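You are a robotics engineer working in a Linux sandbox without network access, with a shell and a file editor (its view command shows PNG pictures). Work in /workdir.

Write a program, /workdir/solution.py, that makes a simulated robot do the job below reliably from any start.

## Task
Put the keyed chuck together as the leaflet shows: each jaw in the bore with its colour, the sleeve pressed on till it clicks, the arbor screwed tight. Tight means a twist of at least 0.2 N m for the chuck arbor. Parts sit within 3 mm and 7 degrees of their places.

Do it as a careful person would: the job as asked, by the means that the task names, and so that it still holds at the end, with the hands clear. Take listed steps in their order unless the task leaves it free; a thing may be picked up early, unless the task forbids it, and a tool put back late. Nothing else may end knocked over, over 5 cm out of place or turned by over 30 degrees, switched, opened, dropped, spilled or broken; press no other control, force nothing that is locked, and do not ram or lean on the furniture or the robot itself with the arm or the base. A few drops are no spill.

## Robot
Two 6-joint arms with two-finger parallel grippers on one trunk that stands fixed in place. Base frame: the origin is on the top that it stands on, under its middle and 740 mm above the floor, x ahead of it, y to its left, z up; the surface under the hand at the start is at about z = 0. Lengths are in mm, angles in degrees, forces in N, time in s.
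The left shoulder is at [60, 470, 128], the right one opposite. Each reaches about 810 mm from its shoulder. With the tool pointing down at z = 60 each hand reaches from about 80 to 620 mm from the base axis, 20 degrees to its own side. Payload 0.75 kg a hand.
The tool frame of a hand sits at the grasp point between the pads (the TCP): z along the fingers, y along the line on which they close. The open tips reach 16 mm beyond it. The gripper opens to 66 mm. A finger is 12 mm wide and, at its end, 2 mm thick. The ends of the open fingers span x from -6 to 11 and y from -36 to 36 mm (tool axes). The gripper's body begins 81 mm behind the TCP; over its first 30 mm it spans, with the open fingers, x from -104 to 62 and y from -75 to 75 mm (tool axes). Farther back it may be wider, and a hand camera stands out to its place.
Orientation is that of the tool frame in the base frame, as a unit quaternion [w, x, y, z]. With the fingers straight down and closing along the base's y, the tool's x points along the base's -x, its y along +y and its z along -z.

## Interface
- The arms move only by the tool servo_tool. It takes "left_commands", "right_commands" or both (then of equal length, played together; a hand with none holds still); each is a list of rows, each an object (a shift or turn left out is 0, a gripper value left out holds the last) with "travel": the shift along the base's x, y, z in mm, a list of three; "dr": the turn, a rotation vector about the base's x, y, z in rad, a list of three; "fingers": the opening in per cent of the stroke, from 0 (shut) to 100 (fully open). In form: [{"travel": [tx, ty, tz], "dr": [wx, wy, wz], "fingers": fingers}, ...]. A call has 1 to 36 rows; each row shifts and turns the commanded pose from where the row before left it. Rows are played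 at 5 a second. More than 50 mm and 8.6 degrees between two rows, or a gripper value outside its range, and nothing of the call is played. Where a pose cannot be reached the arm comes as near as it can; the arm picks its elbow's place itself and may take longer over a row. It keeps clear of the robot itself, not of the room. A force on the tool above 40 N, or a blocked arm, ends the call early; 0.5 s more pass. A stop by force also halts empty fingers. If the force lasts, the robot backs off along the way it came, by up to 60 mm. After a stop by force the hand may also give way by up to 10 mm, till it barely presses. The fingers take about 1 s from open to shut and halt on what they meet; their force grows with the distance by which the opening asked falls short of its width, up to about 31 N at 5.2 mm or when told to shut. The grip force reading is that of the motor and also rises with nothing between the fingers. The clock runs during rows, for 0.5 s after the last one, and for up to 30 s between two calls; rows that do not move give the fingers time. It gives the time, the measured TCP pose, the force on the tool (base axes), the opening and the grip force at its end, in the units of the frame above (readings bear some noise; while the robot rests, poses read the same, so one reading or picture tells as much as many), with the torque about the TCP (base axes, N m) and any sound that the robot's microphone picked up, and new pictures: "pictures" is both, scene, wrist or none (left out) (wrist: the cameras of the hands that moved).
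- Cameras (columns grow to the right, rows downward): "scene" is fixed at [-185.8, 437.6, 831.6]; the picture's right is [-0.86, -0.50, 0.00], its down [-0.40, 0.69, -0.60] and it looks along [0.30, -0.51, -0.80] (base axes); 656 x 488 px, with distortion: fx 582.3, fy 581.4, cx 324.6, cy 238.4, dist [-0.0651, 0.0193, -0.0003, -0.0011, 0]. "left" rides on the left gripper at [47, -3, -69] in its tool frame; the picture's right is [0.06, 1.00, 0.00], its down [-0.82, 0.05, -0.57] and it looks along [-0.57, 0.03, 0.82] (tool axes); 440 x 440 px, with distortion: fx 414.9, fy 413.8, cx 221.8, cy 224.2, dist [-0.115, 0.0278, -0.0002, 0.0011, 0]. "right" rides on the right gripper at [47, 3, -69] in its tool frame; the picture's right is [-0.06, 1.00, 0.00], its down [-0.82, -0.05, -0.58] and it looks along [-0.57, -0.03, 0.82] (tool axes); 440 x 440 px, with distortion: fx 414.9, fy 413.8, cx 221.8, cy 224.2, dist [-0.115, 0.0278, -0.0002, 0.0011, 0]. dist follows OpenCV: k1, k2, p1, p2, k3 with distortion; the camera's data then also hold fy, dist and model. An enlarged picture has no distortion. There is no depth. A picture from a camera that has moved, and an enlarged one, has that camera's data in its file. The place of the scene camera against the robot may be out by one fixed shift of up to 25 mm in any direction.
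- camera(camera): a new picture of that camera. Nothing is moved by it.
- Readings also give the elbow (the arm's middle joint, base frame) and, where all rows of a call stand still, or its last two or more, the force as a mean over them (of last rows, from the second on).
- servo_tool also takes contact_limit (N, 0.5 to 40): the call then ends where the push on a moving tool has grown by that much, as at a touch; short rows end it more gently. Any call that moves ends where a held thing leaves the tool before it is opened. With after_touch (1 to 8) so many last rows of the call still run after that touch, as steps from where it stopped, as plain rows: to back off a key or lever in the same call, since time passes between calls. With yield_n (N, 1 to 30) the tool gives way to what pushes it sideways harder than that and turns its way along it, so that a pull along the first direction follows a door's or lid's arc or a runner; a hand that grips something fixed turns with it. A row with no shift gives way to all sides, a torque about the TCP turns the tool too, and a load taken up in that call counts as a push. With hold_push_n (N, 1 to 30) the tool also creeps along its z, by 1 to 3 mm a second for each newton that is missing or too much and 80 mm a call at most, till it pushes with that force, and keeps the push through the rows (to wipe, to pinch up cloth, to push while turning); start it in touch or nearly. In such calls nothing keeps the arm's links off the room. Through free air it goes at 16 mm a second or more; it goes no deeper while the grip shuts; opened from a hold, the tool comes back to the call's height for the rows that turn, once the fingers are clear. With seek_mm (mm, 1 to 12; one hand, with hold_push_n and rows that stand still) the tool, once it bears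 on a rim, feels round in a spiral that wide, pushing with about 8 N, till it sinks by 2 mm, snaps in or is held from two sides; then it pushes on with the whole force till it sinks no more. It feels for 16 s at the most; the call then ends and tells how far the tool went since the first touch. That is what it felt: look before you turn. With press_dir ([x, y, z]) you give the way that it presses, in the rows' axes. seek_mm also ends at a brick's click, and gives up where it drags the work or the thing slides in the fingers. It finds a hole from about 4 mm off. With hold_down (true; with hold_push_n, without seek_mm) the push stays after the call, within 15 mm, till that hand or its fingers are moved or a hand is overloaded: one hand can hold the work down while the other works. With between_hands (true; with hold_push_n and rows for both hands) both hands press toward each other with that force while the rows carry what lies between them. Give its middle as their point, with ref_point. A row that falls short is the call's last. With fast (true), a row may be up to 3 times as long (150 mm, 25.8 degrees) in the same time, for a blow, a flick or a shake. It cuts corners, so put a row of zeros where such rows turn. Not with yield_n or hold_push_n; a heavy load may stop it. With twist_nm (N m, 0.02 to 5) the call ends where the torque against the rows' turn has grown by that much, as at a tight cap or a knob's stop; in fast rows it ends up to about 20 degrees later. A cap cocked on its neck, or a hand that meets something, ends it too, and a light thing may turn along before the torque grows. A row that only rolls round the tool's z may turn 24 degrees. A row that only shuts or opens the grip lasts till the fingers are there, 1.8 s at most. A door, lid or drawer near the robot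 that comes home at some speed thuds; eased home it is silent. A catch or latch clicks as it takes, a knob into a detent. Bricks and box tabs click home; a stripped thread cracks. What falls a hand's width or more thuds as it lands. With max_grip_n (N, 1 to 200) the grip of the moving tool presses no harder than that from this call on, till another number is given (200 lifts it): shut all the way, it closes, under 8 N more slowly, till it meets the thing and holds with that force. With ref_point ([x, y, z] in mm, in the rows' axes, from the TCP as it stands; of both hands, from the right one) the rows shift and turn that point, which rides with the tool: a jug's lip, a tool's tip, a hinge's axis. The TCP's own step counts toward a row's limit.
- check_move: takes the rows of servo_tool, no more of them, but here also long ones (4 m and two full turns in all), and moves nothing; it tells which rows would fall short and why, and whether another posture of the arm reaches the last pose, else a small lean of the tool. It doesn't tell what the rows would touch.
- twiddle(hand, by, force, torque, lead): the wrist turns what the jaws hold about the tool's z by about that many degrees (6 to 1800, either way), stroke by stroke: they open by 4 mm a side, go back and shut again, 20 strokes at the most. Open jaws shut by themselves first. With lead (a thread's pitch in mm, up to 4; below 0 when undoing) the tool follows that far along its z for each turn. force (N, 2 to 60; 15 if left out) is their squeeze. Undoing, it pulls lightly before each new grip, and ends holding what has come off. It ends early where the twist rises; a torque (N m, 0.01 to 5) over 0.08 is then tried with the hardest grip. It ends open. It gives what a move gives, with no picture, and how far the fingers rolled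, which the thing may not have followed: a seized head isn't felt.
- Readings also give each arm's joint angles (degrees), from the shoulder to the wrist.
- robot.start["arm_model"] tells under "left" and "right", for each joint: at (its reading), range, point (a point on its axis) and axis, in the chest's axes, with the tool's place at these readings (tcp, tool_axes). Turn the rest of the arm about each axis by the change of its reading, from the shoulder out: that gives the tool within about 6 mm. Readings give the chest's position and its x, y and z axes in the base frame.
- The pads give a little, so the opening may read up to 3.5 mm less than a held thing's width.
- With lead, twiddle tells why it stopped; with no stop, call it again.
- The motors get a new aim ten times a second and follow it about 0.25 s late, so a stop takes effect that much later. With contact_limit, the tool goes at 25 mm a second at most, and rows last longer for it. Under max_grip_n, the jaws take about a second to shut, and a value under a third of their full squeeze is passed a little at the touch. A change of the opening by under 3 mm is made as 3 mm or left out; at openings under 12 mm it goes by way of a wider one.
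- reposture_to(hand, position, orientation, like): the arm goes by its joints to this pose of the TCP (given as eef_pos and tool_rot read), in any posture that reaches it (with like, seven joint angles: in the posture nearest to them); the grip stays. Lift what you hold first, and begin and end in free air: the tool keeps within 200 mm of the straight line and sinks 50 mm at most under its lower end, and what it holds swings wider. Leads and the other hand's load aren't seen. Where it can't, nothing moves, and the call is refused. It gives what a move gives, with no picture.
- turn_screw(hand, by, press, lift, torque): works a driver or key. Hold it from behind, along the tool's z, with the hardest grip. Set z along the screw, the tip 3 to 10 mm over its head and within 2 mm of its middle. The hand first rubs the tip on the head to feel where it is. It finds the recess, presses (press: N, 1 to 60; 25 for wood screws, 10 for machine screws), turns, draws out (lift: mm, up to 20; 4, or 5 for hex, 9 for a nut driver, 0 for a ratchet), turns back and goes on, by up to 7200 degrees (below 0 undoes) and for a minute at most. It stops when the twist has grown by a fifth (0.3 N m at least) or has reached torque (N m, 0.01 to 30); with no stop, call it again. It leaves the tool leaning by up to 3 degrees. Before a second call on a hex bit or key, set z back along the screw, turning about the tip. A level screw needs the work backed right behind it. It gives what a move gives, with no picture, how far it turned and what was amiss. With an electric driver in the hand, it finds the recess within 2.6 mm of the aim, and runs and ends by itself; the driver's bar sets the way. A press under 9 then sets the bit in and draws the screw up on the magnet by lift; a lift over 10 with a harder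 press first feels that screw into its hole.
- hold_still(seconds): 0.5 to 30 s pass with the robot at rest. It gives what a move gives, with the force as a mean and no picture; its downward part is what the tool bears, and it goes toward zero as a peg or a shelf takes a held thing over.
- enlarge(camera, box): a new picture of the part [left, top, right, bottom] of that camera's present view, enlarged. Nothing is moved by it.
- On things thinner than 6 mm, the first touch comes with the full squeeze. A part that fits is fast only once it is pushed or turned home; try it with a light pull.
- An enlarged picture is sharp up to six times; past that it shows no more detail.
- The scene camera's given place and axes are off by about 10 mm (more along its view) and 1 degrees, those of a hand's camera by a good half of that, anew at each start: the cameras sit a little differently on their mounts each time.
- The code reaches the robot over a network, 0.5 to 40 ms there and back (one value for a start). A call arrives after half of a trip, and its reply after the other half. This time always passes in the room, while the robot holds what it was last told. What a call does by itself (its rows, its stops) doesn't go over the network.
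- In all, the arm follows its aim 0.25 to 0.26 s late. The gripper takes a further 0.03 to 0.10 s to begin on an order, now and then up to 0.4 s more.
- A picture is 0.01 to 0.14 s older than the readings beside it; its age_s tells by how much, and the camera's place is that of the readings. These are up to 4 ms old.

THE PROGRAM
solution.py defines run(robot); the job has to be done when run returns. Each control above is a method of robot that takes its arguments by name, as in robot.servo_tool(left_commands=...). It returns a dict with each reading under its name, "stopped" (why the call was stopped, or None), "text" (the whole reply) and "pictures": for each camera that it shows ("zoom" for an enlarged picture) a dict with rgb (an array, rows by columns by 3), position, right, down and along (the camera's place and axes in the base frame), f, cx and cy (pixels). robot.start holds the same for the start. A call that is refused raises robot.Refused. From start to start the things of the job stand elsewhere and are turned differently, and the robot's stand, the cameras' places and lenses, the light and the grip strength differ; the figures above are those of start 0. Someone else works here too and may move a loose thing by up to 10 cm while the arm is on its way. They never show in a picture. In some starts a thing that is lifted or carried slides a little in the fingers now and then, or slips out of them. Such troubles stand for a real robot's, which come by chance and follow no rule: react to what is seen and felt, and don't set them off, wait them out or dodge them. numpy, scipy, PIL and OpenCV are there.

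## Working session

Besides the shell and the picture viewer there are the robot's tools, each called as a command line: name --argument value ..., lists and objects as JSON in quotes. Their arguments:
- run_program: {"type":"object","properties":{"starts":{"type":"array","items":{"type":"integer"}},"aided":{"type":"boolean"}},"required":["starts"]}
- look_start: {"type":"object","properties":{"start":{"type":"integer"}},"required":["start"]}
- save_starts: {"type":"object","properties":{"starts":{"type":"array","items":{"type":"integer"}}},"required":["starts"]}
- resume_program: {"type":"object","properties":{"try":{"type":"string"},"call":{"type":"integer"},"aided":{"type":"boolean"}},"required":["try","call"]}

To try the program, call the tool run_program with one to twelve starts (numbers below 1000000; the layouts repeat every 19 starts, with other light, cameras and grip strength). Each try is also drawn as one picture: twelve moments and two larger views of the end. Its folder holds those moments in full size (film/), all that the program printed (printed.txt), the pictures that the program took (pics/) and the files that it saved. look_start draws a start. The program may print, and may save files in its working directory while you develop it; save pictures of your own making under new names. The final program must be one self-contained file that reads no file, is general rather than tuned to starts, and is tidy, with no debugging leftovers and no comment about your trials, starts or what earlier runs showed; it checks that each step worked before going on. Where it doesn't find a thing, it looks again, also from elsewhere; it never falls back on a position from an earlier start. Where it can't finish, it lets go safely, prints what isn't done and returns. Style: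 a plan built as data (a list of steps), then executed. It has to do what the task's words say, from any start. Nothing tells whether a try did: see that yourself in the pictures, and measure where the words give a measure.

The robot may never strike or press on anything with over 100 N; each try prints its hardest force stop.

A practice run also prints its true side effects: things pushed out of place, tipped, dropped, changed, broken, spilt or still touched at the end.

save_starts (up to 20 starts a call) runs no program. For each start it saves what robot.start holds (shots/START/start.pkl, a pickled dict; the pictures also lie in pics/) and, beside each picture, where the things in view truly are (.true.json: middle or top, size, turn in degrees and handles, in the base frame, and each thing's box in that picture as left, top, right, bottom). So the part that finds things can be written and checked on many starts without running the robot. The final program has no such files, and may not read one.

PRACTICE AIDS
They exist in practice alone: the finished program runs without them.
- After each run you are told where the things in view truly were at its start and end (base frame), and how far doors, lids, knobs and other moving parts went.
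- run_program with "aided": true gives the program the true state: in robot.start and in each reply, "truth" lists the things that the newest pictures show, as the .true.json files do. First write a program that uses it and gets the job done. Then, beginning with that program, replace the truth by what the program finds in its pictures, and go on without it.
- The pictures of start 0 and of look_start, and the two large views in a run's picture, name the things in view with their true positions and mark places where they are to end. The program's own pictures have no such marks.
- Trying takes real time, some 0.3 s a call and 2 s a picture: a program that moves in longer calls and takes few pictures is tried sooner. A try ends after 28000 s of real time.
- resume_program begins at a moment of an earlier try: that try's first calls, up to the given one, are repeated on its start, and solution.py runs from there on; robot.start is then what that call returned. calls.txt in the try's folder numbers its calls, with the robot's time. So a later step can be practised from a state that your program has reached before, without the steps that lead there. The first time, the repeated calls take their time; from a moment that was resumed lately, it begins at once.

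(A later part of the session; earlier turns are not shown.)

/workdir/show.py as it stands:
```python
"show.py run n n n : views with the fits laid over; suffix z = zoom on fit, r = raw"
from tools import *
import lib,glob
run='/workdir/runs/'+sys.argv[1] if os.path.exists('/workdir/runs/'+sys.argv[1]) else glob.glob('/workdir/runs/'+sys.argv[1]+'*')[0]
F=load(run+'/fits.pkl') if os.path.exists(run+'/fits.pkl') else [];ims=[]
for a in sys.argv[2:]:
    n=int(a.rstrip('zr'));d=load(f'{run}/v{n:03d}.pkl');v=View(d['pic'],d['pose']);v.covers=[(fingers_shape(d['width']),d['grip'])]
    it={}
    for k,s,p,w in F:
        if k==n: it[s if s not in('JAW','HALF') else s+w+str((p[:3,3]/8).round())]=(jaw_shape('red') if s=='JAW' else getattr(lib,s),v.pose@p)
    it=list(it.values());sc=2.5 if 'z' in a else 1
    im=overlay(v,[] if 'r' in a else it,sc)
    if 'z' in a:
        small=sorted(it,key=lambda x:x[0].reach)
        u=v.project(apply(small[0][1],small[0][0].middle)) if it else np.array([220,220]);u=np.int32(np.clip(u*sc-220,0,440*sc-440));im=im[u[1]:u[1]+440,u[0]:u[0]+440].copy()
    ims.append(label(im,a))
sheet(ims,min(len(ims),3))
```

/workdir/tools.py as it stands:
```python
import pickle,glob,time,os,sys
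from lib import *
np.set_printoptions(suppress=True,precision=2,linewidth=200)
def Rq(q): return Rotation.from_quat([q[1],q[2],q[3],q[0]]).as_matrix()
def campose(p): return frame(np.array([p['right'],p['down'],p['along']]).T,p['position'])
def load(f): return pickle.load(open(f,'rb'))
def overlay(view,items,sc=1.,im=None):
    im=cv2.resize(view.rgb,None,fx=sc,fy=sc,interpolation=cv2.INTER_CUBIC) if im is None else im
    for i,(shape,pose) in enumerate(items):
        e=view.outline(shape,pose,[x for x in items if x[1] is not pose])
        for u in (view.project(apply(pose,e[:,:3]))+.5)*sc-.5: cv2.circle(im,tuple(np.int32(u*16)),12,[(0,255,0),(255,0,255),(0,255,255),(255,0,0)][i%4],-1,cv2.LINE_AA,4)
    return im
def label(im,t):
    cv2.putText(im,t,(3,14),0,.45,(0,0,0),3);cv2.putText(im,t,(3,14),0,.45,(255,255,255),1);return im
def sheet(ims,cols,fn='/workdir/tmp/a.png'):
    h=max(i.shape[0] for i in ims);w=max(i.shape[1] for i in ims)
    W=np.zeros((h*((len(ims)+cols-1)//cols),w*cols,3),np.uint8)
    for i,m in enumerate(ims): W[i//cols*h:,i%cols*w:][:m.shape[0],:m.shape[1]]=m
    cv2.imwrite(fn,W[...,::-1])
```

run_program --starts '[19,20,21,22,23,24,25,26,27,28]' --aided true

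```text
start 19: the program ran to its end; ended at 92 s after 71 calls; force stops 0; side effects: none; picture: runs/017_start19/film.png
truly, at the start (base frame, mm): chuck body on its stand middle [135.0, 22.0, 50.0], turned 128.0 degrees; red chuck jaw middle [205.0, 283.0, 36.0], turned -95.0 degrees; yellow chuck jaw middle [200.0, 228.0, 36.0], turned -95.0 degrees; blue chuck jaw middle [194.0, 173.0, 36.0], turned -95.0 degrees; split nut half middle [52.0, 167.0, 14.0], turned 13.0 degrees; split nut half middle [223.0, 325.0, 11.0], turned 131.0 degrees; back ring middle [87.0, -223.0, 20.0], turned -89.0 degrees; knurled sleeve middle [47.0, -125.0, 28.0], turned -100.0 degrees; chuck arbor middle [184.0, -288.0, 16.0], turned -89.0 degrees; chuck leaflet middle [388.0, 28.0, 133.0], turned -94.0 degrees; jaw board middle [155.0, 232.0, 16.0], turned -95.0 degrees; sleeve board middle [126.0, -175.0, 13.0], turned -89.0 degrees
truly, at the end (base frame, mm): chuck body on its stand middle [135.0, 22.0, 50.0], turned 128.0 degrees; red chuck jaw middle [205.0, 283.0, 36.0], turned -95.0 degrees; yellow chuck jaw middle [200.0, 228.0, 36.0], turned -95.0 degrees; blue chuck jaw middle [194.0, 173.0, 36.0], turned -95.0 degrees; split nut half middle [52.0, 167.0, 14.0], turned 13.0 degrees; split nut half middle [223.0, 325.0, 11.0], turned 131.0 degrees; back ring middle [87.0, -223.0, 20.0], turned -89.0 degrees; knurled sleeve middle [47.0, -125.0, 28.0], turned -100.0 degrees; chuck arbor middle [184.0, -288.0, 16.0], turned -89.0 degrees; sleeve board middle [126.0, -175.0, 13.0], turned -89.0 degrees; jaw board middle [155.0, 232.0, 16.0], turned -95.0 degrees; chuck leaflet middle [388.0, 28.0, 133.0], turned -94.0 degrees

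start 20: the program ran to its end; ended at 49 s after 36 calls; force stops 0; side effects: none; picture: runs/017_start20/film.png
truly, at the start (base frame, mm): chuck body on its stand middle [128.0, 9.0, 50.0], turned 64.0 degrees; red chuck jaw middle [205.0, 335.0, 36.0], turned -81.0 degrees; yellow chuck jaw middle [214.0, 281.0, 36.0], turned -81.0 degrees; blue chuck jaw middle [222.0, 227.0, 36.0], turned -81.0 degrees; split nut half middle [80.0, 243.0, 12.0], turned -108.0 degrees; split nut half middle [172.0, 225.0, 14.0], turned -96.0 degrees; back ring middle [89.0, -253.0, 20.0], turned -78.0 degrees; knurled sleeve middle [158.0, -118.0, 28.0], turned -142.0 degrees; chuck arbor middle [126.0, -314.0, 13.0], turned -12.0 degrees; chuck leaflet middle [412.0, 16.0, 133.0], turned -88.0 degrees; sleeve board middle [119.0, -198.0, 13.0], turned -78.0 degrees; jaw board middle [169.0, 274.0, 16.0], turned -81.0 degrees
truly, at the end (base frame, mm): chuck body on its stand middle [128.0, 9.0, 50.0], turned 64.0 degrees; red chuck jaw middle [205.0, 335.0, 36.0], turned -81.0 degrees; yellow chuck jaw middle [214.0, 281.0, 36.0], turned -81.0 degrees; blue chuck jaw middle [222.0, 227.0, 36.0], turned -81.0 degrees; split nut half middle [80.0, 243.0, 12.0], turned -108.0 degrees; split nut half middle [172.0, 225.0, 14.0], turned -96.0 degrees; back ring middle [89.0, -253.0, 20.0], turned -78.0 degrees; knurled sleeve middle [158.0, -118.0, 28.0], turned -142.0 degrees; chuck arbor middle [126.0, -314.0, 13.0], turned -12.0 degrees; chuck leaflet middle [412.0, 16.0, 133.0], turned -88.0 degrees; jaw board middle [169.0, 274.0, 16.0], turned -81.0 degrees; sleeve board middle [119.0, -198.0, 13.0], turned -78.0 degrees
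^^^^^^^^^^^^^^^^^^^^^^^^^^^^^^^^^^
  File "/workdir/lib.py", line 1205, in look_at
    self.go(hand, viewpoint(self.world, hand, target, distance, tilt, unlike, skip))
    ~~~~~~~^^^^^^^^^^^^^^^^^^^^^^^^^^^^^^^^^^^^^^^^^^^^^^^^^^^^^^^^^^^^^^^^^^^^^^^^^
  File "/workdir/lib.py", line 1199, in go
    hand.play(route(self.world, hand, pose, width))
    ~~~~~~~~~^^^^^^^^^^^^^^^^^^^^^^^^^^^^^^^^^^^^^^
  File "/workdir/lib.py", line 924, in play
    raise Trouble('the %s arm was stopped: %s' % (self.name, self.reply['stopped'] or 'out of reach'))
lib.Trouble: the right arm was stopped: out of reach

start 21: the program ran to its end; ended at 62 s after 40 calls; force stops 0; side effects: none; picture: runs/017_start21/film.png
truly, at the start (base frame, mm): chuck body on its stand middle [194.0, 22.0, 50.0], turned 153.0 degrees; red chuck jaw middle [186.0, 313.0, 36.0], turned -74.0 degrees; yellow chuck jaw middle [202.0, 260.0, 36.0], turned -74.0 degrees; blue chuck jaw middle [217.0, 207.0, 36.0], turned -74.0 degrees; split nut half middle [60.0, 306.0, 14.0], turned 83.0 degrees; split nut half middle [138.0, 164.0, 14.0], turned 107.0 degrees; back ring middle [137.0, -263.0, 20.0], turned -81.0 degrees; knurled sleeve middle [179.0, -155.0, 28.0], turned 9.0 degrees; chuck arbor middle [2.0, -210.0, 13.0], turned 121.0 degrees; chuck leaflet middle [406.0, -45.0, 133.0], turned -86.0 degrees; jaw board middle [159.0, 248.0, 16.0], turned -74.0 degrees; sleeve board middle [170.0, -209.0, 13.0], turned -81.0 degrees
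truly, at the end (base frame, mm): chuck body on its stand middle [194.0, 22.0, 50.0], turned 153.0 degrees; red chuck jaw middle [186.0, 313.0, 36.0], turned -74.0 degrees; yellow chuck jaw middle [202.0, 260.0, 36.0], turned -74.0 degrees; blue chuck jaw middle [217.0, 207.0, 36.0], turned -74.0 degrees; split nut half middle [60.0, 306.0, 14.0], turned 83.0 degrees; split nut half middle [138.0, 164.0, 14.0], turned 107.0 degrees; back ring middle [137.0, -263.0, 20.0], turned -81.0 degrees; knurled sleeve middle [179.0, -155.0, 28.0], turned 9.0 degrees; chuck arbor middle [2.0, -210.0, 13.0], turned 121.0 degrees; jaw board middle [159.0, 248.0, 16.0], turned -74.0 degrees; sleeve board middle [170.0, -209.0, 13.0], turned -81.0 degrees; chuck leaflet middle [406.0, -45.0, 133.0], turned -86.0 degrees
unlike, skip))
    ~~~~~~~^^^^^^^^^^^^^^^^^^^^^^^^^^^^^^^^^^^^^^^^^^^^^^^^^^^^^^^^^^^^^^^^^^^^^^^^^
  File "/workdir/lib.py", line 1198, in go
    self.park(other)
    ~~~~~~~~~^^^^^^^
  File "/workdir/lib.py", line 1202, in park
    hand.play(route(self.world, hand, overhead(190, 400 * hand.side, 250)), pace=45)
    ~~~~~~~~~^^^^^^^^^^^^^^^^^^^^^^^^^^^^^^^^^^^^^^^^^^^^^^^^^^^^^^^^^^^^^^^^^^^^^^^
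  File "/workdir/lib.py", line 924, in play
    raise Trouble('the %s arm was stopped: %s' % (self.name, self.reply['stopped'] or 'out of reach'))
lib.Trouble: the right arm was stopped: out of reach

start 22: the program ran to its end; ended at 94 s after 71 calls; force stops 0; side effects: none; picture: runs/017_start22/film.png
truly, at the start (base frame, mm): chuck body on its stand middle [129.0, 21.0, 50.0], turned 116.0 degrees; red chuck jaw middle [169.0, 286.0, 36.0], turned -106.0 degrees; yellow chuck jaw middle [154.0, 233.0, 36.0], turned -106.0 degrees; blue chuck jaw middle [139.0, 180.0, 36.0], turned -106.0 degrees; split nut half middle [38.0, 264.0, 14.0], turned -25.0 degrees; split nut half middle [99.0, 194.0, 14.0], turned -30.0 degrees; back ring middle [77.0, -243.0, 20.0], turned -102.0 degrees; knurled sleeve middle [69.0, -167.0, 28.0], turned 163.0 degrees; chuck arbor middle [74.0, -325.0, 12.0], turned -131.0 degrees; chuck leaflet middle [367.0, 51.0, 133.0], turned -95.0 degrees; sleeve board middle [126.0, -204.0, 13.0], turned -102.0 degrees; jaw board middle [111.0, 246.0, 16.0], turned -106.0 degrees
truly, at the end (base frame, mm): chuck body on its stand middle [129.0, 21.0, 50.0], turned 116.0 degrees; red chuck jaw middle [169.0, 286.0, 36.0], turned -106.0 degrees; yellow chuck jaw middle [154.0, 233.0, 36.0], turned -106.0 degrees; blue chuck jaw middle [139.0, 180.0, 36.0], turned -106.0 degrees; split nut half middle [38.0, 264.0, 14.0], turned -25.0 degrees; split nut half middle [99.0, 194.0, 14.0], turned -30.0 degrees; back ring middle [77.0, -243.0, 20.0], turned -102.0 degrees; knurled sleeve middle [69.0, -167.0, 28.0], turned 163.0 degrees; chuck arbor middle [74.0, -325.0, 12.0], turned -131.0 degrees;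 sleeve board middle [126.0, -204.0, 13.0], turned -102.0 degrees; jaw board middle [111.0, 246.0, 16.0], turned -106.0 degrees; chuck leaflet middle [378.0, 44.0, 133.0], turned -92.0 degrees

start 23: the program ran to its end; ended at 91 s after 71 calls; force stops 0; side effects: none; picture: runs/017_start23/film.png
truly, at the start (base frame, mm): chuck body on its stand middle [160.0, 9.0, 50.0], turned 68.0 degrees; red chuck jaw middle [212.0, 291.0, 36.0], turned -85.0 degrees; yellow chuck jaw middle [217.0, 236.0, 36.0], turned -85.0 degrees; blue chuck jaw middle [222.0, 182.0, 36.0], turned -85.0 degrees; split nut half middle [164.0, 212.0, 14.0], turned -177.0 degrees; split nut half middle [106.0, 147.0, 14.0], turned -112.0 degrees; back ring middle [37.0, -238.0, 20.0], turned -97.0 degrees; knurled sleeve middle [133.0, -141.0, 28.0], turned -87.0 degrees; chuck arbor middle [55.0, -311.0, 14.0], turned -103.0 degrees; chuck leaflet middle [415.0, 40.0, 133.0], turned -94.0 degrees; jaw board middle [172.0, 232.0, 16.0], turned -85.0 degrees; sleeve board middle [83.0, -195.0, 13.0], turned -97.0 degrees
truly, at the end (base frame, mm): chuck body on its stand middle [160.0, 9.0, 50.0], turned 68.0 degrees; red chuck jaw middle [212.0, 291.0, 36.0], turned -85.0 degrees; yellow chuck jaw middle [217.0, 236.0, 36.0], turned -85.0 degrees; blue chuck jaw middle [222.0, 182.0, 36.0], turned -85.0 degrees; split nut half middle [164.0, 212.0, 14.0], turned -177.0 degrees; split nut half middle [106.0, 147.0, 14.0], turned -112.0 degrees; back ring middle [37.0, -238.0, 20.0], turned -97.0 degrees; knurled sleeve middle [133.0, -141.0, 28.0], turned -87.0 degrees; chuck arbor middle [55.0, -311.0, 14.0], turned -103.0 degrees; sleeve board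 middle [83.0, -195.0, 13.0], turned -97.0 degrees; jaw board middle [172.0, 232.0, 16.0], turned -85.0 degrees; chuck leaflet middle [415.0, 40.0, 133.0], turned -94.0 degrees

start 24: the program ran to its end; ended at 96 s after 71 calls; force stops 0; side effects: none; picture: runs/017_start24/film.png
truly, at the start (base frame, mm): chuck body on its stand middle [179.0, 36.0, 50.0], turned -169.0 degrees; red chuck jaw middle [163.0, 293.0, 36.0], turned -80.0 degrees; yellow chuck jaw middle [173.0, 238.0, 36.0], turned -80.0 degrees; blue chuck jaw middle [183.0, 184.0, 36.0], turned -80.0 degrees; split nut half middle [100.0, 214.0, 14.0], turned -124.0 degrees; split nut half middle [173.0, 138.0, 13.0], turned 66.0 degrees; knurled sleeve middle [139.0, -112.0, 28.0], turned -44.0 degrees; chuck arbor middle [210.0, -178.0, 39.0], turned 103.0 degrees; chuck leaflet middle [405.0, -8.0, 133.0], turned -79.0 degrees; sleeve board middle [127.0, -186.0, 13.0], turned -70.0 degrees; jaw board middle [129.0, 230.0, 16.0], turned -80.0 degrees
truly, at the end (base frame, mm): chuck body on its stand middle [179.0, 36.0, 50.0], turned -169.0 degrees; red chuck jaw middle [163.0, 293.0, 36.0], turned -80.0 degrees; yellow chuck jaw middle [173.0, 238.0, 36.0], turned -80.0 degrees; blue chuck jaw middle [183.0, 184.0, 36.0], turned -80.0 degrees; split nut half middle [100.0, 214.0, 14.0], turned -124.0 degrees; split nut half middle [173.0, 138.0, 13.0], turned 66.0 degrees; back ring middle [106.0, -245.0, 20.0], turned -70.0 degrees; knurled sleeve middle [139.0, -112.0, 28.0], turned -44.0 degrees; chuck arbor middle [210.0, -178.0, 39.0], turned 103.0 degrees; sleeve board middle [127.0, -186.0, 13.0], turned -70.0 degrees; jaw board middle [129.0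, 230.0, 16.0], turned -80.0 degrees

start 25: the program ran to its end; ended at 99 s after 72 calls; force stops 0; side effects: none; picture: runs/017_start25/film.png
truly, at the start (base frame, mm): chuck body on its stand middle [132.0, 1.0, 50.0], turned -102.0 degrees; red chuck jaw middle [191.0, 301.0, 36.0], turned -81.0 degrees; yellow chuck jaw middle [199.0, 247.0, 36.0], turned -81.0 degrees; blue chuck jaw middle [208.0, 192.0, 36.0], turned -81.0 degrees; split nut half middle [136.0, 134.0, 12.0], turned 169.0 degrees; split nut half middle [140.0, 333.0, 14.0], turned -74.0 degrees; back ring middle [86.0, -255.0, 20.0], turned -104.0 degrees; knurled sleeve middle [44.0, -151.0, 26.0], turned -137.0 degrees; chuck arbor middle [44.0, -303.0, 14.0], turned -123.0 degrees; chuck leaflet middle [409.0, -48.0, 133.0], turned -84.0 degrees; sleeve board middle [136.0, -218.0, 13.0], turned -104.0 degrees; jaw board middle [155.0, 240.0, 16.0], turned -81.0 degrees
truly, at the end (base frame, mm): chuck body on its stand middle [177.0, -41.0, 50.0], turned -102.0 degrees; red chuck jaw middle [191.0, 301.0, 36.0], turned -81.0 degrees; yellow chuck jaw middle [199.0, 247.0, 36.0], turned -81.0 degrees; blue chuck jaw middle [208.0, 192.0, 36.0], turned -81.0 degrees; split nut half middle [136.0, 134.0, 12.0], turned 169.0 degrees; split nut half middle [140.0, 333.0, 14.0], turned -74.0 degrees; back ring middle [86.0, -255.0, 20.0], turned -104.0 degrees; knurled sleeve middle [44.0, -151.0, 26.0], turned -137.0 degrees; chuck arbor middle [44.0, -303.0, 14.0], turned -123.0 degrees; sleeve board middle [136.0, -218.0, 13.0], turned -104.0 degrees; jaw board middle [155.0, 240.0, 16.0], turned -81.0 degrees; chuck leaflet middle [409.0, -48.0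, 133.0], turned -84.0 degrees

start 26: the program ran to its end; ended at 100 s after 72 calls; force stops 0; side effects: none; picture: runs/017_start26/film.png
truly, at the start (base frame, mm): chuck body on its stand middle [130.0, 24.0, 50.0], turned 117.0 degrees; red chuck jaw middle [137.0, 316.0, 36.0], turned -62.0 degrees; yellow chuck jaw middle [163.0, 267.0, 36.0], turned -62.0 degrees; blue chuck jaw middle [188.0, 219.0, 36.0], turned -62.0 degrees; split nut half middle [131.0, 149.0, 13.0], turned -5.0 degrees; split nut half middle [83.0, 190.0, 14.0], turned 117.0 degrees; back ring middle [95.0, -231.0, 20.0], turned -81.0 degrees; knurled sleeve middle [160.0, -126.0, 28.0], turned 6.0 degrees; chuck arbor middle [10.0, -201.0, 12.0], turned 176.0 degrees; chuck leaflet middle [403.0, 36.0, 133.0], turned -97.0 degrees; sleeve board middle [127.0, -177.0, 13.0], turned -81.0 degrees; jaw board middle [123.0, 246.0, 16.0], turned -62.0 degrees
truly, at the end (base frame, mm): chuck body on its stand middle [130.0, 24.0, 50.0], turned 117.0 degrees; red chuck jaw middle [137.0, 316.0, 36.0], turned -62.0 degrees; yellow chuck jaw middle [163.0, 267.0, 36.0], turned -62.0 degrees; blue chuck jaw middle [188.0, 219.0, 36.0], turned -62.0 degrees; split nut half middle [131.0, 149.0, 13.0], turned -5.0 degrees; split nut half middle [83.0, 190.0, 14.0], turned 117.0 degrees; back ring middle [95.0, -231.0, 20.0], turned -81.0 degrees; knurled sleeve middle [160.0, -126.0, 28.0], turned 6.0 degrees; chuck arbor middle [10.0, -201.0, 12.0], turned 176.0 degrees; sleeve board middle [127.0, -177.0, 13.0], turned -81.0 degrees; jaw board middle [123.0, 246.0, 16.0], turned -62.0 degrees; chuck leaflet middle [403.0, 36.0, 133.0], turned -97.0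 degrees

start 27: the program ran to its end; ended at 93 s after 71 calls; force stops 0; side effects: none; picture: runs/017_start27/film.png
truly, at the start (base frame, mm): chuck body on its stand middle [147.0, 43.0, 50.0], turned -147.0 degrees; red chuck jaw middle [211.0, 294.0, 36.0], turned -92.0 degrees; yellow chuck jaw middle [210.0, 239.0, 36.0], turned -92.0 degrees; blue chuck jaw middle [208.0, 184.0, 36.0], turned -92.0 degrees; split nut half middle [77.0, 292.0, 14.0], turned 22.0 degrees; split nut half middle [160.0, 288.0, 14.0], turned -108.0 degrees; back ring middle [100.0, -249.0, 20.0], turned -94.0 degrees; knurled sleeve middle [178.0, -149.0, 28.0], turned 154.0 degrees; chuck arbor middle [42.0, -318.0, 13.0], turned 30.0 degrees; chuck leaflet middle [408.0, -48.0, 133.0], turned -82.0 degrees; jaw board middle [165.0, 240.0, 16.0], turned -92.0 degrees; sleeve board middle [143.0, -203.0, 13.0], turned -94.0 degrees
truly, at the end (base frame, mm): chuck body on its stand middle [147.0, 43.0, 50.0], turned -147.0 degrees; red chuck jaw middle [211.0, 294.0, 36.0], turned -92.0 degrees; yellow chuck jaw middle [210.0, 239.0, 36.0], turned -92.0 degrees; blue chuck jaw middle [208.0, 184.0, 36.0], turned -92.0 degrees; split nut half middle [77.0, 292.0, 14.0], turned 22.0 degrees; split nut half middle [160.0, 288.0, 14.0], turned -108.0 degrees; back ring middle [100.0, -249.0, 20.0], turned -94.0 degrees; knurled sleeve middle [178.0, -149.0, 28.0], turned 154.0 degrees; chuck arbor middle [42.0, -318.0, 13.0], turned 30.0 degrees; sleeve board middle [143.0, -203.0, 13.0], turned -94.0 degrees; jaw board middle [165.0, 240.0, 16.0], turned -92.0 degrees; chuck leaflet middle [408.0, -48.0, 133.0], turned -82.0 degrees

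start 28: the program ran to its end; ended at 26 s after 17 calls; force stops 0; side effects: none; picture: runs/017_start28/film.png
truly, at the start (base frame, mm): chuck body on its stand middle [172.0, 23.0, 50.0], turned -62.0 degrees; red chuck jaw middle [184.0, 296.0, 36.0], turned -95.0 degrees; yellow chuck jaw middle [180.0, 241.0, 36.0], turned -95.0 degrees; blue chuck jaw middle [175.0, 186.0, 36.0], turned -95.0 degrees; split nut half middle [35.0, 244.0, 12.0], turned 160.0 degrees; split nut half middle [132.0, 204.0, 14.0], turned 0.0 degrees; back ring middle [124.0, -229.0, 20.0], turned -100.0 degrees; knurled sleeve middle [176.0, -110.0, 28.0], turned 84.0 degrees; chuck arbor middle [6.0, -202.0, 13.0], turned 50.0 degrees; chuck leaflet middle [404.0, 92.0, 133.0], turned -93.0 degrees; sleeve board middle [171.0, -189.0, 13.0], turned -100.0 degrees; jaw board middle [135.0, 245.0, 16.0], turned -95.0 degrees
truly, at the end (base frame, mm): chuck body on its stand middle [172.0, 23.0, 50.0], turned -62.0 degrees; red chuck jaw middle [184.0, 296.0, 36.0], turned -95.0 degrees; yellow chuck jaw middle [180.0, 241.0, 36.0], turned -95.0 degrees; blue chuck jaw middle [175.0, 186.0, 36.0], turned -95.0 degrees; split nut half middle [35.0, 244.0, 12.0], turned 160.0 degrees; split nut half middle [132.0, 204.0, 14.0], turned 0.0 degrees; back ring middle [124.0, -229.0, 20.0], turned -100.0 degrees; knurled sleeve middle [176.0, -110.0, 28.0], turned 84.0 degrees; chuck arbor middle [6.0, -202.0, 13.0], turned 50.0 degrees; sleeve board middle [171.0, -189.0, 13.0], turned -100.0 degrees; chuck leaflet middle [404.0, 92.0, 133.0], turned -93.0 degrees; jaw board middle [135.0, 245.0, 16.0], turned -95.0 degrees
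^^^^^^^^^^^^^^^^^^^^^^^^^^^^^^^^^^^
  File "/workdir/lib.py", line 1205, in look_at
    self.go(hand, viewpoint(self.world, hand, target, distance, tilt, unlike, skip))
    ~~~~~~~^^^^^^^^^^^^^^^^^^^^^^^^^^^^^^^^^^^^^^^^^^^^^^^^^^^^^^^^^^^^^^^^^^^^^^^^^
  File "/workdir/lib.py", line 1199, in go
    hand.play(route(self.world, hand, pose, width))
    ~~~~~~~~~^^^^^^^^^^^^^^^^^^^^^^^^^^^^^^^^^^^^^^
  File "/workdir/lib.py", line 924, in play
    raise Trouble('the %s arm was stopped: %s' % (self.name, self.reply['stopped'] or 'out of reach'))
lib.Trouble: the left arm was stopped: out of reach
```

run_program --starts '[29,30,31,32,33,34,35,36,37]' --aided true

```text
start 29: the program ran to its end; ended at 90 s after 71 calls; force stops 0; side effects: none; picture: runs/018_start29/film.png
truly, at the start (base frame, mm): chuck body on its stand middle [188.0, -25.0, 50.0], turned 165.0 degrees; red chuck jaw middle [202.0, 210.0, 36.0], turned -99.0 degrees; yellow chuck jaw middle [194.0, 155.0, 36.0], turned -99.0 degrees; blue chuck jaw middle [186.0, 101.0, 36.0], turned -99.0 degrees; split nut half middle [139.0, 288.0, 5.0], turned -106.0 degrees; split nut half middle [29.0, 113.0, 12.0], turned -130.0 degrees; back ring middle [82.0, -294.0, 20.0], turned -87.0 degrees; knurled sleeve middle [163.0, -152.0, 28.0], turned 57.0 degrees; chuck arbor middle [147.0, -334.0, 22.0], turned -72.0 degrees; chuck leaflet middle [411.0, 50.0, 133.0], turned -84.0 degrees; sleeve board middle [120.0, -244.0, 13.0], turned -87.0 degrees; jaw board middle [149.0, 162.0, 16.0], turned -99.0 degrees
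truly, at the end (base frame, mm): chuck body on its stand middle [188.0, -25.0, 50.0], turned 165.0 degrees; red chuck jaw middle [202.0, 210.0, 36.0], turned -99.0 degrees; yellow chuck jaw middle [194.0, 155.0, 36.0], turned -99.0 degrees; blue chuck jaw middle [186.0, 101.0, 36.0], turned -99.0 degrees; split nut half middle [139.0, 288.0, 5.0], turned -106.0 degrees; split nut half middle [29.0, 113.0, 12.0], turned -130.0 degrees; back ring middle [82.0, -294.0, 20.0], turned -87.0 degrees; knurled sleeve middle [163.0, -152.0, 28.0], turned 57.0 degrees; chuck arbor middle [147.0, -334.0, 22.0], turned -72.0 degrees; sleeve board middle [120.0, -244.0, 13.0], turned -87.0 degrees; jaw board middle [149.0, 162.0, 16.0], turned -99.0 degrees; chuck leaflet middle [411.0, 50.0, 133.0], turned -84.0 degrees

start 30: the program ran to its end; ended at 93 s after 71 calls; force stops 0; side effects: none; picture: runs/018_start30/film.png
truly, at the start (base frame, mm): chuck body on its stand middle [181.0, 42.0, 50.0], turned -39.0 degrees; red chuck jaw middle [186.0, 296.0, 36.0], turned -95.0 degrees; yellow chuck jaw middle [180.0, 241.0, 36.0], turned -95.0 degrees; blue chuck jaw middle [175.0, 186.0, 36.0], turned -95.0 degrees; split nut half middle [128.0, 337.0, 13.0], turned 18.0 degrees; split nut half middle [45.0, 246.0, 13.0], turned 108.0 degrees; back ring middle [54.0, -237.0, 20.0], turned -110.0 degrees; knurled sleeve middle [51.0, -151.0, 28.0], turned -54.0 degrees; chuck arbor middle [120.0, -249.0, 22.0], turned 88.0 degrees; chuck leaflet middle [399.0, 2.0, 133.0], turned -84.0 degrees; jaw board middle [136.0, 245.0, 16.0], turned -95.0 degrees; sleeve board middle [108.0, -205.0, 13.0], turned -110.0 degrees
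truly, at the end (base frame, mm): chuck body on its stand middle [181.0, 42.0, 50.0], turned -39.0 degrees; red chuck jaw middle [186.0, 296.0, 36.0], turned -95.0 degrees; yellow chuck jaw middle [180.0, 241.0, 36.0], turned -95.0 degrees; blue chuck jaw middle [175.0, 186.0, 36.0], turned -95.0 degrees; split nut half middle [128.0, 337.0, 13.0], turned 18.0 degrees; split nut half middle [45.0, 246.0, 13.0], turned 108.0 degrees; back ring middle [54.0, -237.0, 20.0], turned -110.0 degrees; knurled sleeve middle [51.0, -151.0, 28.0], turned -54.0 degrees; chuck arbor middle [120.0, -249.0, 22.0], turned 88.0 degrees; sleeve board middle [108.0, -205.0, 13.0], turned -110.0 degrees; jaw board middle [136.0, 245.0, 16.0], turned -95.0 degrees

start 31: the program ran to its end; ended at 91 s after 71 calls; force stops 0; side effects: none; picture: runs/018_start31/film.png
truly, at the start (base frame, mm): chuck body on its stand middle [188.0, 10.0, 50.0], turned -9.0 degrees; red chuck jaw middle [210.0, 253.0, 36.0], turned -83.0 degrees; yellow chuck jaw middle [217.0, 198.0, 36.0], turned -83.0 degrees; blue chuck jaw middle [223.0, 143.0, 36.0], turned -83.0 degrees; split nut half middle [98.0, 167.0, 14.0], turned -23.0 degrees; split nut half middle [131.0, 289.0, 11.0], turned 112.0 degrees; back ring middle [116.0, -224.0, 20.0], turned -92.0 degrees; knurled sleeve middle [175.0, -118.0, 28.0], turned 173.0 degrees; chuck arbor middle [216.0, -288.0, 14.0], turned -97.0 degrees; chuck leaflet middle [401.0, -13.0, 133.0], turned -92.0 degrees; jaw board middle [172.0, 193.0, 16.0], turned -83.0 degrees; sleeve board middle [158.0, -178.0, 13.0], turned -92.0 degrees
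truly, at the end (base frame, mm): chuck body on its stand middle [188.0, 10.0, 50.0], turned -9.0 degrees; red chuck jaw middle [210.0, 253.0, 36.0], turned -83.0 degrees; yellow chuck jaw middle [217.0, 198.0, 36.0], turned -83.0 degrees; blue chuck jaw middle [223.0, 143.0, 36.0], turned -83.0 degrees; split nut half middle [98.0, 167.0, 14.0], turned -23.0 degrees; split nut half middle [131.0, 289.0, 11.0], turned 112.0 degrees; back ring middle [116.0, -224.0, 20.0], turned -92.0 degrees; knurled sleeve middle [175.0, -118.0, 28.0], turned 173.0 degrees; chuck arbor middle [216.0, -288.0, 14.0], turned -97.0 degrees; sleeve board middle [158.0, -178.0, 13.0], turned -92.0 degrees; jaw board middle [172.0, 193.0, 16.0], turned -83.0 degrees

start 32: the program ran to its end; ended at 90 s after 71 calls; force stops 0; side effects: none; picture: runs/018_start32/film.png
truly, at the start (base frame, mm): chuck body on its stand middle [163.0, 1.0, 50.0], turned -157.0 degrees; red chuck jaw middle [168.0, 278.0, 36.0], turned -83.0 degrees; yellow chuck jaw middle [174.0, 223.0, 36.0], turned -83.0 degrees; blue chuck jaw middle [181.0, 169.0, 36.0], turned -83.0 degrees; split nut half middle [109.0, 293.0, 14.0], turned -148.0 degrees; back ring middle [39.0, -267.0, 20.0], turned -77.0 degrees; knurled sleeve middle [81.0, -167.0, 28.0], turned -170.0 degrees; chuck arbor middle [117.0, -281.0, 22.0], turned -158.0 degrees; chuck leaflet middle [379.0, 44.0, 133.0], turned -86.0 degrees; jaw board middle [130.0, 218.0, 16.0], turned -83.0 degrees; sleeve board middle [67.0, -211.0, 13.0], turned -77.0 degrees
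truly, at the end (base frame, mm): chuck body on its stand middle [163.0, 1.0, 50.0], turned -157.0 degrees; red chuck jaw middle [168.0, 278.0, 36.0], turned -83.0 degrees; yellow chuck jaw middle [174.0, 223.0, 36.0], turned -83.0 degrees; blue chuck jaw middle [181.0, 169.0, 36.0], turned -83.0 degrees; split nut half middle [109.0, 293.0, 14.0], turned -148.0 degrees; back ring middle [39.0, -267.0, 20.0], turned -77.0 degrees; knurled sleeve middle [81.0, -167.0, 28.0], turned -170.0 degrees; chuck arbor middle [117.0, -281.0, 22.0], turned -158.0 degrees; sleeve board middle [67.0, -211.0, 13.0], turned -77.0 degrees; jaw board middle [130.0, 218.0, 16.0], turned -83.0 degrees; chuck leaflet middle [379.0, 44.0, 133.0], turned -86.0 degrees

start 33: the program ran to its end; ended at 92 s after 71 calls; force stops 0; side effects: none; picture: runs/018_start33/film.png
truly, at the start (base frame, mm): chuck body on its stand middle [186.0, 7.0, 50.0], turned 79.0 degrees; red chuck jaw middle [211.0, 252.0, 36.0], turned -110.0 degrees; yellow chuck jaw middle [192.0, 200.0, 36.0], turned -110.0 degrees; blue chuck jaw middle [173.0, 149.0, 36.0], turned -110.0 degrees; split nut half middle [216.0, 297.0, 12.0], turned 83.0 degrees; split nut half middle [80.0, 296.0, 13.0], turned -109.0 degrees; back ring middle [119.0, -232.0, 20.0], turned -93.0 degrees; knurled sleeve middle [68.0, -165.0, 28.0], turned 10.0 degrees; chuck arbor middle [171.0, -270.0, 22.0], turned 105.0 degrees; chuck leaflet middle [398.0, 72.0, 133.0], turned -93.0 degrees; jaw board middle [150.0, 216.0, 16.0], turned -110.0 degrees; sleeve board middle [161.0, -186.0, 13.0], turned -93.0 degrees
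truly, at the end (base frame, mm): chuck body on its stand middle [186.0, 7.0, 50.0], turned 79.0 degrees; red chuck jaw middle [211.0, 252.0, 36.0], turned -110.0 degrees; yellow chuck jaw middle [192.0, 200.0, 36.0], turned -110.0 degrees; blue chuck jaw middle [173.0, 149.0, 36.0], turned -110.0 degrees; split nut half middle [216.0, 297.0, 12.0], turned 83.0 degrees; split nut half middle [80.0, 296.0, 13.0], turned -109.0 degrees; back ring middle [119.0, -232.0, 20.0], turned -93.0 degrees; knurled sleeve middle [68.0, -165.0, 28.0], turned 10.0 degrees; chuck arbor middle [171.0, -270.0, 22.0], turned 105.0 degrees; sleeve board middle [161.0, -186.0, 13.0], turned -93.0 degrees; jaw board middle [150.0, 216.0, 16.0], turned -110.0 degrees; chuck leaflet middle [398.0, 72.0, 133.0], turned -93.0 degrees

start 34: the program ran to its end; ended at 91 s after 71 calls; force stops 0; side effects: none; picture: runs/018_start34/film.png
truly, at the start (base frame, mm): chuck body on its stand middle [132.0, -6.0, 50.0], turned -94.0 degrees; red chuck jaw middle [200.0, 288.0, 36.0], turned -93.0 degrees; yellow chuck jaw middle [197.0, 233.0, 36.0], turned -93.0 degrees; blue chuck jaw middle [195.0, 178.0, 36.0], turned -93.0 degrees; split nut half middle [110.0, 137.0, 12.0], turned -159.0 degrees; split nut half middle [70.0, 286.0, 14.0], turned 23.0 degrees; back ring middle [79.0, -280.0, 20.0], turned -67.0 degrees; knurled sleeve middle [105.0, -144.0, 28.0], turned 101.0 degrees; chuck arbor middle [108.0, -211.0, 22.0], turned -76.0 degrees; chuck leaflet middle [377.0, 51.0, 133.0], turned -86.0 degrees; sleeve board middle [96.0, -220.0, 13.0], turned -67.0 degrees; jaw board middle [152.0, 235.0, 16.0], turned -93.0 degrees
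truly, at the end (base frame, mm): chuck body on its stand middle [132.0, -6.0, 50.0], turned -94.0 degrees; red chuck jaw middle [200.0, 288.0, 36.0], turned -93.0 degrees; yellow chuck jaw middle [197.0, 233.0, 36.0], turned -93.0 degrees; blue chuck jaw middle [195.0, 178.0, 36.0], turned -93.0 degrees; split nut half middle [110.0, 137.0, 12.0], turned -159.0 degrees; split nut half middle [70.0, 286.0, 14.0], turned 23.0 degrees; back ring middle [79.0, -280.0, 20.0], turned -67.0 degrees; knurled sleeve middle [105.0, -144.0, 28.0], turned 101.0 degrees; chuck arbor middle [108.0, -211.0, 22.0], turned -76.0 degrees; sleeve board middle [96.0, -220.0, 13.0], turned -67.0 degrees; jaw board middle [152.0, 235.0, 16.0], turned -93.0 degrees; chuck leaflet middle [377.0, 51.0, 133.0], turned -86.0 degrees

start 35: the program ran to its end; ended at 95 s after 71 calls; force stops 0; side effects: none; picture: runs/018_start35/film.png
truly, at the start (base frame, mm): chuck body on its stand middle [146.0, 55.0, 50.0], turned -85.0 degrees; red chuck jaw middle [207.0, 302.0, 36.0], turned -94.0 degrees; yellow chuck jaw middle [204.0, 247.0, 36.0], turned -94.0 degrees; blue chuck jaw middle [200.0, 192.0, 36.0], turned -94.0 degrees; split nut half middle [173.0, 336.0, 14.0], turned 162.0 degrees; split nut half middle [60.0, 210.0, 14.0], turned -3.0 degrees; back ring middle [76.0, -264.0, 20.0], turned -85.0 degrees; knurled sleeve middle [105.0, -141.0, 28.0], turned -67.0 degrees; chuck arbor middle [189.0, -251.0, 22.0], turned 96.0 degrees; chuck leaflet middle [396.0, 95.0, 133.0], turned -90.0 degrees; jaw board middle [159.0, 250.0, 16.0], turned -94.0 degrees; sleeve board middle [112.0, -213.0, 13.0], turned -85.0 degrees
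truly, at the end (base frame, mm): chuck body on its stand middle [146.0, 55.0, 50.0], turned -85.0 degrees; red chuck jaw middle [207.0, 302.0, 36.0], turned -94.0 degrees; yellow chuck jaw middle [204.0, 247.0, 36.0], turned -94.0 degrees; blue chuck jaw middle [200.0, 192.0, 36.0], turned -94.0 degrees; split nut half middle [173.0, 336.0, 14.0], turned 162.0 degrees; split nut half middle [60.0, 210.0, 14.0], turned -3.0 degrees; back ring middle [76.0, -264.0, 20.0], turned -85.0 degrees; knurled sleeve middle [105.0, -141.0, 28.0], turned -67.0 degrees; chuck arbor middle [189.0, -251.0, 22.0], turned 96.0 degrees; sleeve board middle [112.0, -213.0, 13.0], turned -85.0 degrees; jaw board middle [159.0, 250.0, 16.0], turned -94.0 degrees; chuck leaflet middle [396.0, 95.0, 133.0], turned -90.0 degrees

start 36: the program ran to its end; ended at 87 s after 71 calls; force stops 0; side effects: none; picture: runs/018_start36/film.png
truly, at the start (base frame, mm): chuck body on its stand middle [139.0, -25.0, 50.0], turned -43.0 degrees; red chuck jaw middle [128.0, 236.0, 36.0], turned -96.0 degrees; yellow chuck jaw middle [123.0, 181.0, 36.0], turned -96.0 degrees; blue chuck jaw middle [117.0, 127.0, 36.0], turned -96.0 degrees; split nut half middle [-4.0, 255.0, 14.0], turned -151.0 degrees; split nut half middle [173.0, 292.0, 5.0], turned -102.0 degrees; back ring middle [75.0, -302.0, 20.0], turned -76.0 degrees; knurled sleeve middle [106.0, -207.0, 28.0], turned 134.0 degrees; chuck arbor middle [151.0, -358.0, 13.0], turned -14.0 degrees; chuck leaflet middle [356.0, -93.0, 133.0], turned -95.0 degrees; sleeve board middle [102.0, -245.0, 13.0], turned -76.0 degrees
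truly, at the end (base frame, mm): chuck body on its stand middle [139.0, -25.0, 50.0], turned -43.0 degrees; red chuck jaw middle [128.0, 236.0, 36.0], turned -96.0 degrees; yellow chuck jaw middle [123.0, 181.0, 36.0], turned -96.0 degrees; blue chuck jaw middle [117.0, 127.0, 36.0], turned -96.0 degrees; split nut half middle [-4.0, 255.0, 14.0], turned -151.0 degrees; split nut half middle [173.0, 292.0, 5.0], turned -102.0 degrees; back ring middle [75.0, -302.0, 20.0], turned -76.0 degrees; knurled sleeve middle [106.0, -207.0, 28.0], turned 134.0 degrees; chuck arbor middle [151.0, -358.0, 13.0], turned -14.0 degrees; sleeve board middle [102.0, -245.0, 13.0], turned -76.0 degrees; jaw board middle [78.0, 186.0, 16.0], turned -96.0 degrees; chuck leaflet middle [365.0, -94.0, 133.0], turned -94.0 degrees

start 37: the program ran to its end; ended at 90 s after 71 calls; force stops 0; side effects: none; picture: runs/018_start37/film.png
truly, at the start (base frame, mm): chuck body on its stand middle [142.0, 23.0, 50.0], turned -114.0 degrees; red chuck jaw middle [206.0, 285.0, 36.0], turned -92.0 degrees; yellow chuck jaw middle [204.0, 230.0, 36.0], turned -92.0 degrees; blue chuck jaw middle [202.0, 175.0, 36.0], turned -92.0 degrees; split nut half middle [149.0, 195.0, 14.0], turned 50.0 degrees; split nut half middle [90.0, 132.0, 12.0], turned 112.0 degrees; back ring middle [105.0, -233.0, 20.0], turned -90.0 degrees; knurled sleeve middle [158.0, -101.0, 28.0], turned 172.0 degrees; chuck arbor middle [211.0, -200.0, 39.0], turned -64.0 degrees; chuck leaflet middle [405.0, 58.0, 133.0], turned -91.0 degrees; sleeve board middle [144.0, -185.0, 13.0], turned -90.0 degrees; jaw board middle [159.0, 231.0, 16.0], turned -92.0 degrees
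truly, at the end (base frame, mm): chuck body on its stand middle [142.0, 23.0, 50.0], turned -114.0 degrees; red chuck jaw middle [206.0, 285.0, 36.0], turned -92.0 degrees; yellow chuck jaw middle [204.0, 230.0, 36.0], turned -92.0 degrees; blue chuck jaw middle [202.0, 175.0, 36.0], turned -92.0 degrees; split nut half middle [149.0, 195.0, 14.0], turned 50.0 degrees; split nut half middle [90.0, 132.0, 12.0], turned 112.0 degrees; back ring middle [105.0, -233.0, 20.0], turned -90.0 degrees; knurled sleeve middle [158.0, -101.0, 28.0], turned 172.0 degrees; chuck arbor middle [211.0, -200.0, 39.0], turned -64.0 degrees; sleeve board middle [144.0, -185.0, 13.0], turned -90.0 degrees; jaw board middle [159.0, 231.0, 16.0], turned -92.0 degrees; chuck leaflet middle [405.0, 58.0, 133.0], turned -91.0 degrees
```

```bash
cd /workdir; grep -h '!!' runs/01[78]*/out.txt | cut -c1-400; for r in runs/01[78]*; do echo ${r#runs/} $(grep 'LEAF' $r/out.txt | awk '{print $5}') $(grep -A0 ' t0@0 x.*\] \[' $r/out.txt | cut -d' ' -f3-) | sed 's/\.0//g'; done | cut -c1-200; python - <<E
from tools import *
for r in ('017_start20','017_start21','017_start28'):
    s=load(f'runs/{r}/sends.pkl')[-1];print(s['q0'],s['cmd'][-1],s['q'],len(s['cmd']))
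E
```

```text
[36 49s]   !!  right hand out of reach, approached as far as the arm can: row 7 (row 7: the arm is stretched; short by 7.0 mm and 3.0 degrees)
[40 62s]   !!  right hand out of reach, approached as far as the arm can: row 16 (row 16: joint 5 at its end (1 is at the shoulder); short by 17.0 mm and 4.0 degrees)
[17 26s]   !!  left hand out of reach, approached as far as the arm can: row 20 (row 20: joint 5 at its end (1 is at the shoulder); short by 7.0 mm and 6.0 degrees)
017_start19 0.87 0.83 0.82 [136.3 22.2 0. ] t0@0 x128 [135, 22, 50] [391. 23.5 0.4] t0@-112 x-94 [388, 28, 133]
017_start20 0.88 0.84
017_start21 0.65 0.70
017_start22 0.83 0.69 0.84 [126.3 22.4 0. ] t0@0 x115 [129, 21, 50] [366.8 52.3 -1.1] t0@78 x-95 [367, 51, 133]
017_start23 0.36 0.78 0.91 [156.7 11.6 0. ] t0@0 x69 [160, 9, 50] [412.7 43.2 3.5] t0@174 x-94 [415, 40, 133]
017_start24 0.87 0.58 0.90 [174.3 35.9 0. ] t0@0 x-169 [179, 36, 50] [405.1 -11.1 -0.3] t0@-109 x-78 [405, -8, 133]
017_start25 0.78 0.85 0.90 [177.2 -43.2 0. ] t0@0 x-103 [132, 1, 50] [412.6 -57.1 0.5] t0@-134 x-84 [409, -48, 133]
017_start26 0.79 0.90 0.93 [125.5 22.6 0. ] t0@0 x117 [130, 24, 50] [402.2 37.2 -0.1] t0@-103 x-97 [403, 36, 133]
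017_start27 0.85 0.87 0.85 [146.4 41.8 0. ] t0@0 x-148 [147, 43, 50] [409.1 -48.1 0.8] t0@117 x-83 [408, -48, 133]
017_start28 0.69
018_start29 0.87 0.77 0.92 [185.4 -27.4 0. ] t0@0 x165 [188, -25, 50] [412.8 49.6 0.5] t1@-108 x-84 [411, 50, 133]
018_start30 0.85 0.74 0.88 [177.3 43.4 0. ] t0@0 x-40 [181, 42, 50] [397. 0.3 1.7] t0@-173 x-84 [399, 2, 133]
018_start31 0.81 0.58 0.84 [183.6 9.5 0. ] t0@0 x-8 [188, 10, 50] [400.3 -8.1 -1.6] t0@-144 x-92 [401, -13, 133]
018_start32 0.84 0.68 0.88 [164.9 2.1 0. ] t0@0 x-157 [163, 1, 50] [383.4 46.2 1.4] t1@-128 x-86 [379, 44, 133]
018_start33 0.82 0.86 0.91 [183.5 11.2 0. ] t0@0 x79 [186, 7, 50] [396.2 78. 4.7] t0@150 x-93 [398, 72, 133]
018_start34 0.86 0.66 0.89 [130.5 -4.7 0. ] t0@0 x-94 [132, -6, 50] [378.3 45.5 1.5] t1@-121 x-86 [377, 51, 133]
018_start35 0.91 0.74 0.89 [139.8 53.1 0. ] t0@0 x-86 [146, 55, 50] [393.5 81.9 1. ] t1@-122 x-91 [396, 95, 133]
018_start36 0.75 0.72 0.83 [143.7 -25.9 0. ] t0@0 x-43 [139, -25, 50] [363. -90.1 -0.1] t0@106 x-96 [356, -93, 133]
018_start37 0.92 0.86 0.90 [141.4 23.3 0. ] t0@0 x-114 [142, 23, 50] [407.6 61.1 0.1] t0@139 x-91 [405, 58, 133]
[ 55.89  54.94  40.35  64.04 118.33  71.18] [ 67.81  56.76  18.82  43.17 114.61 120.04] [ 67.18  59.13  16.28  45.56 117.3  117.59] 7
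[ 58.07  44.25  43.6   31.76  95.02 156.01] [ 15.88 -19.41 112.99   9.07 123.32  17.14] [ 17.84 -15.87 107.85  11.28 125.32  22.72] 16
[ 60.    39.09  49.59  17.06 119.72 -34.57] [ 69.15  51.19  22.97  29.11 117.04 116.3 ] [68.17   nan   nan   nan   nan   nan] 22
```

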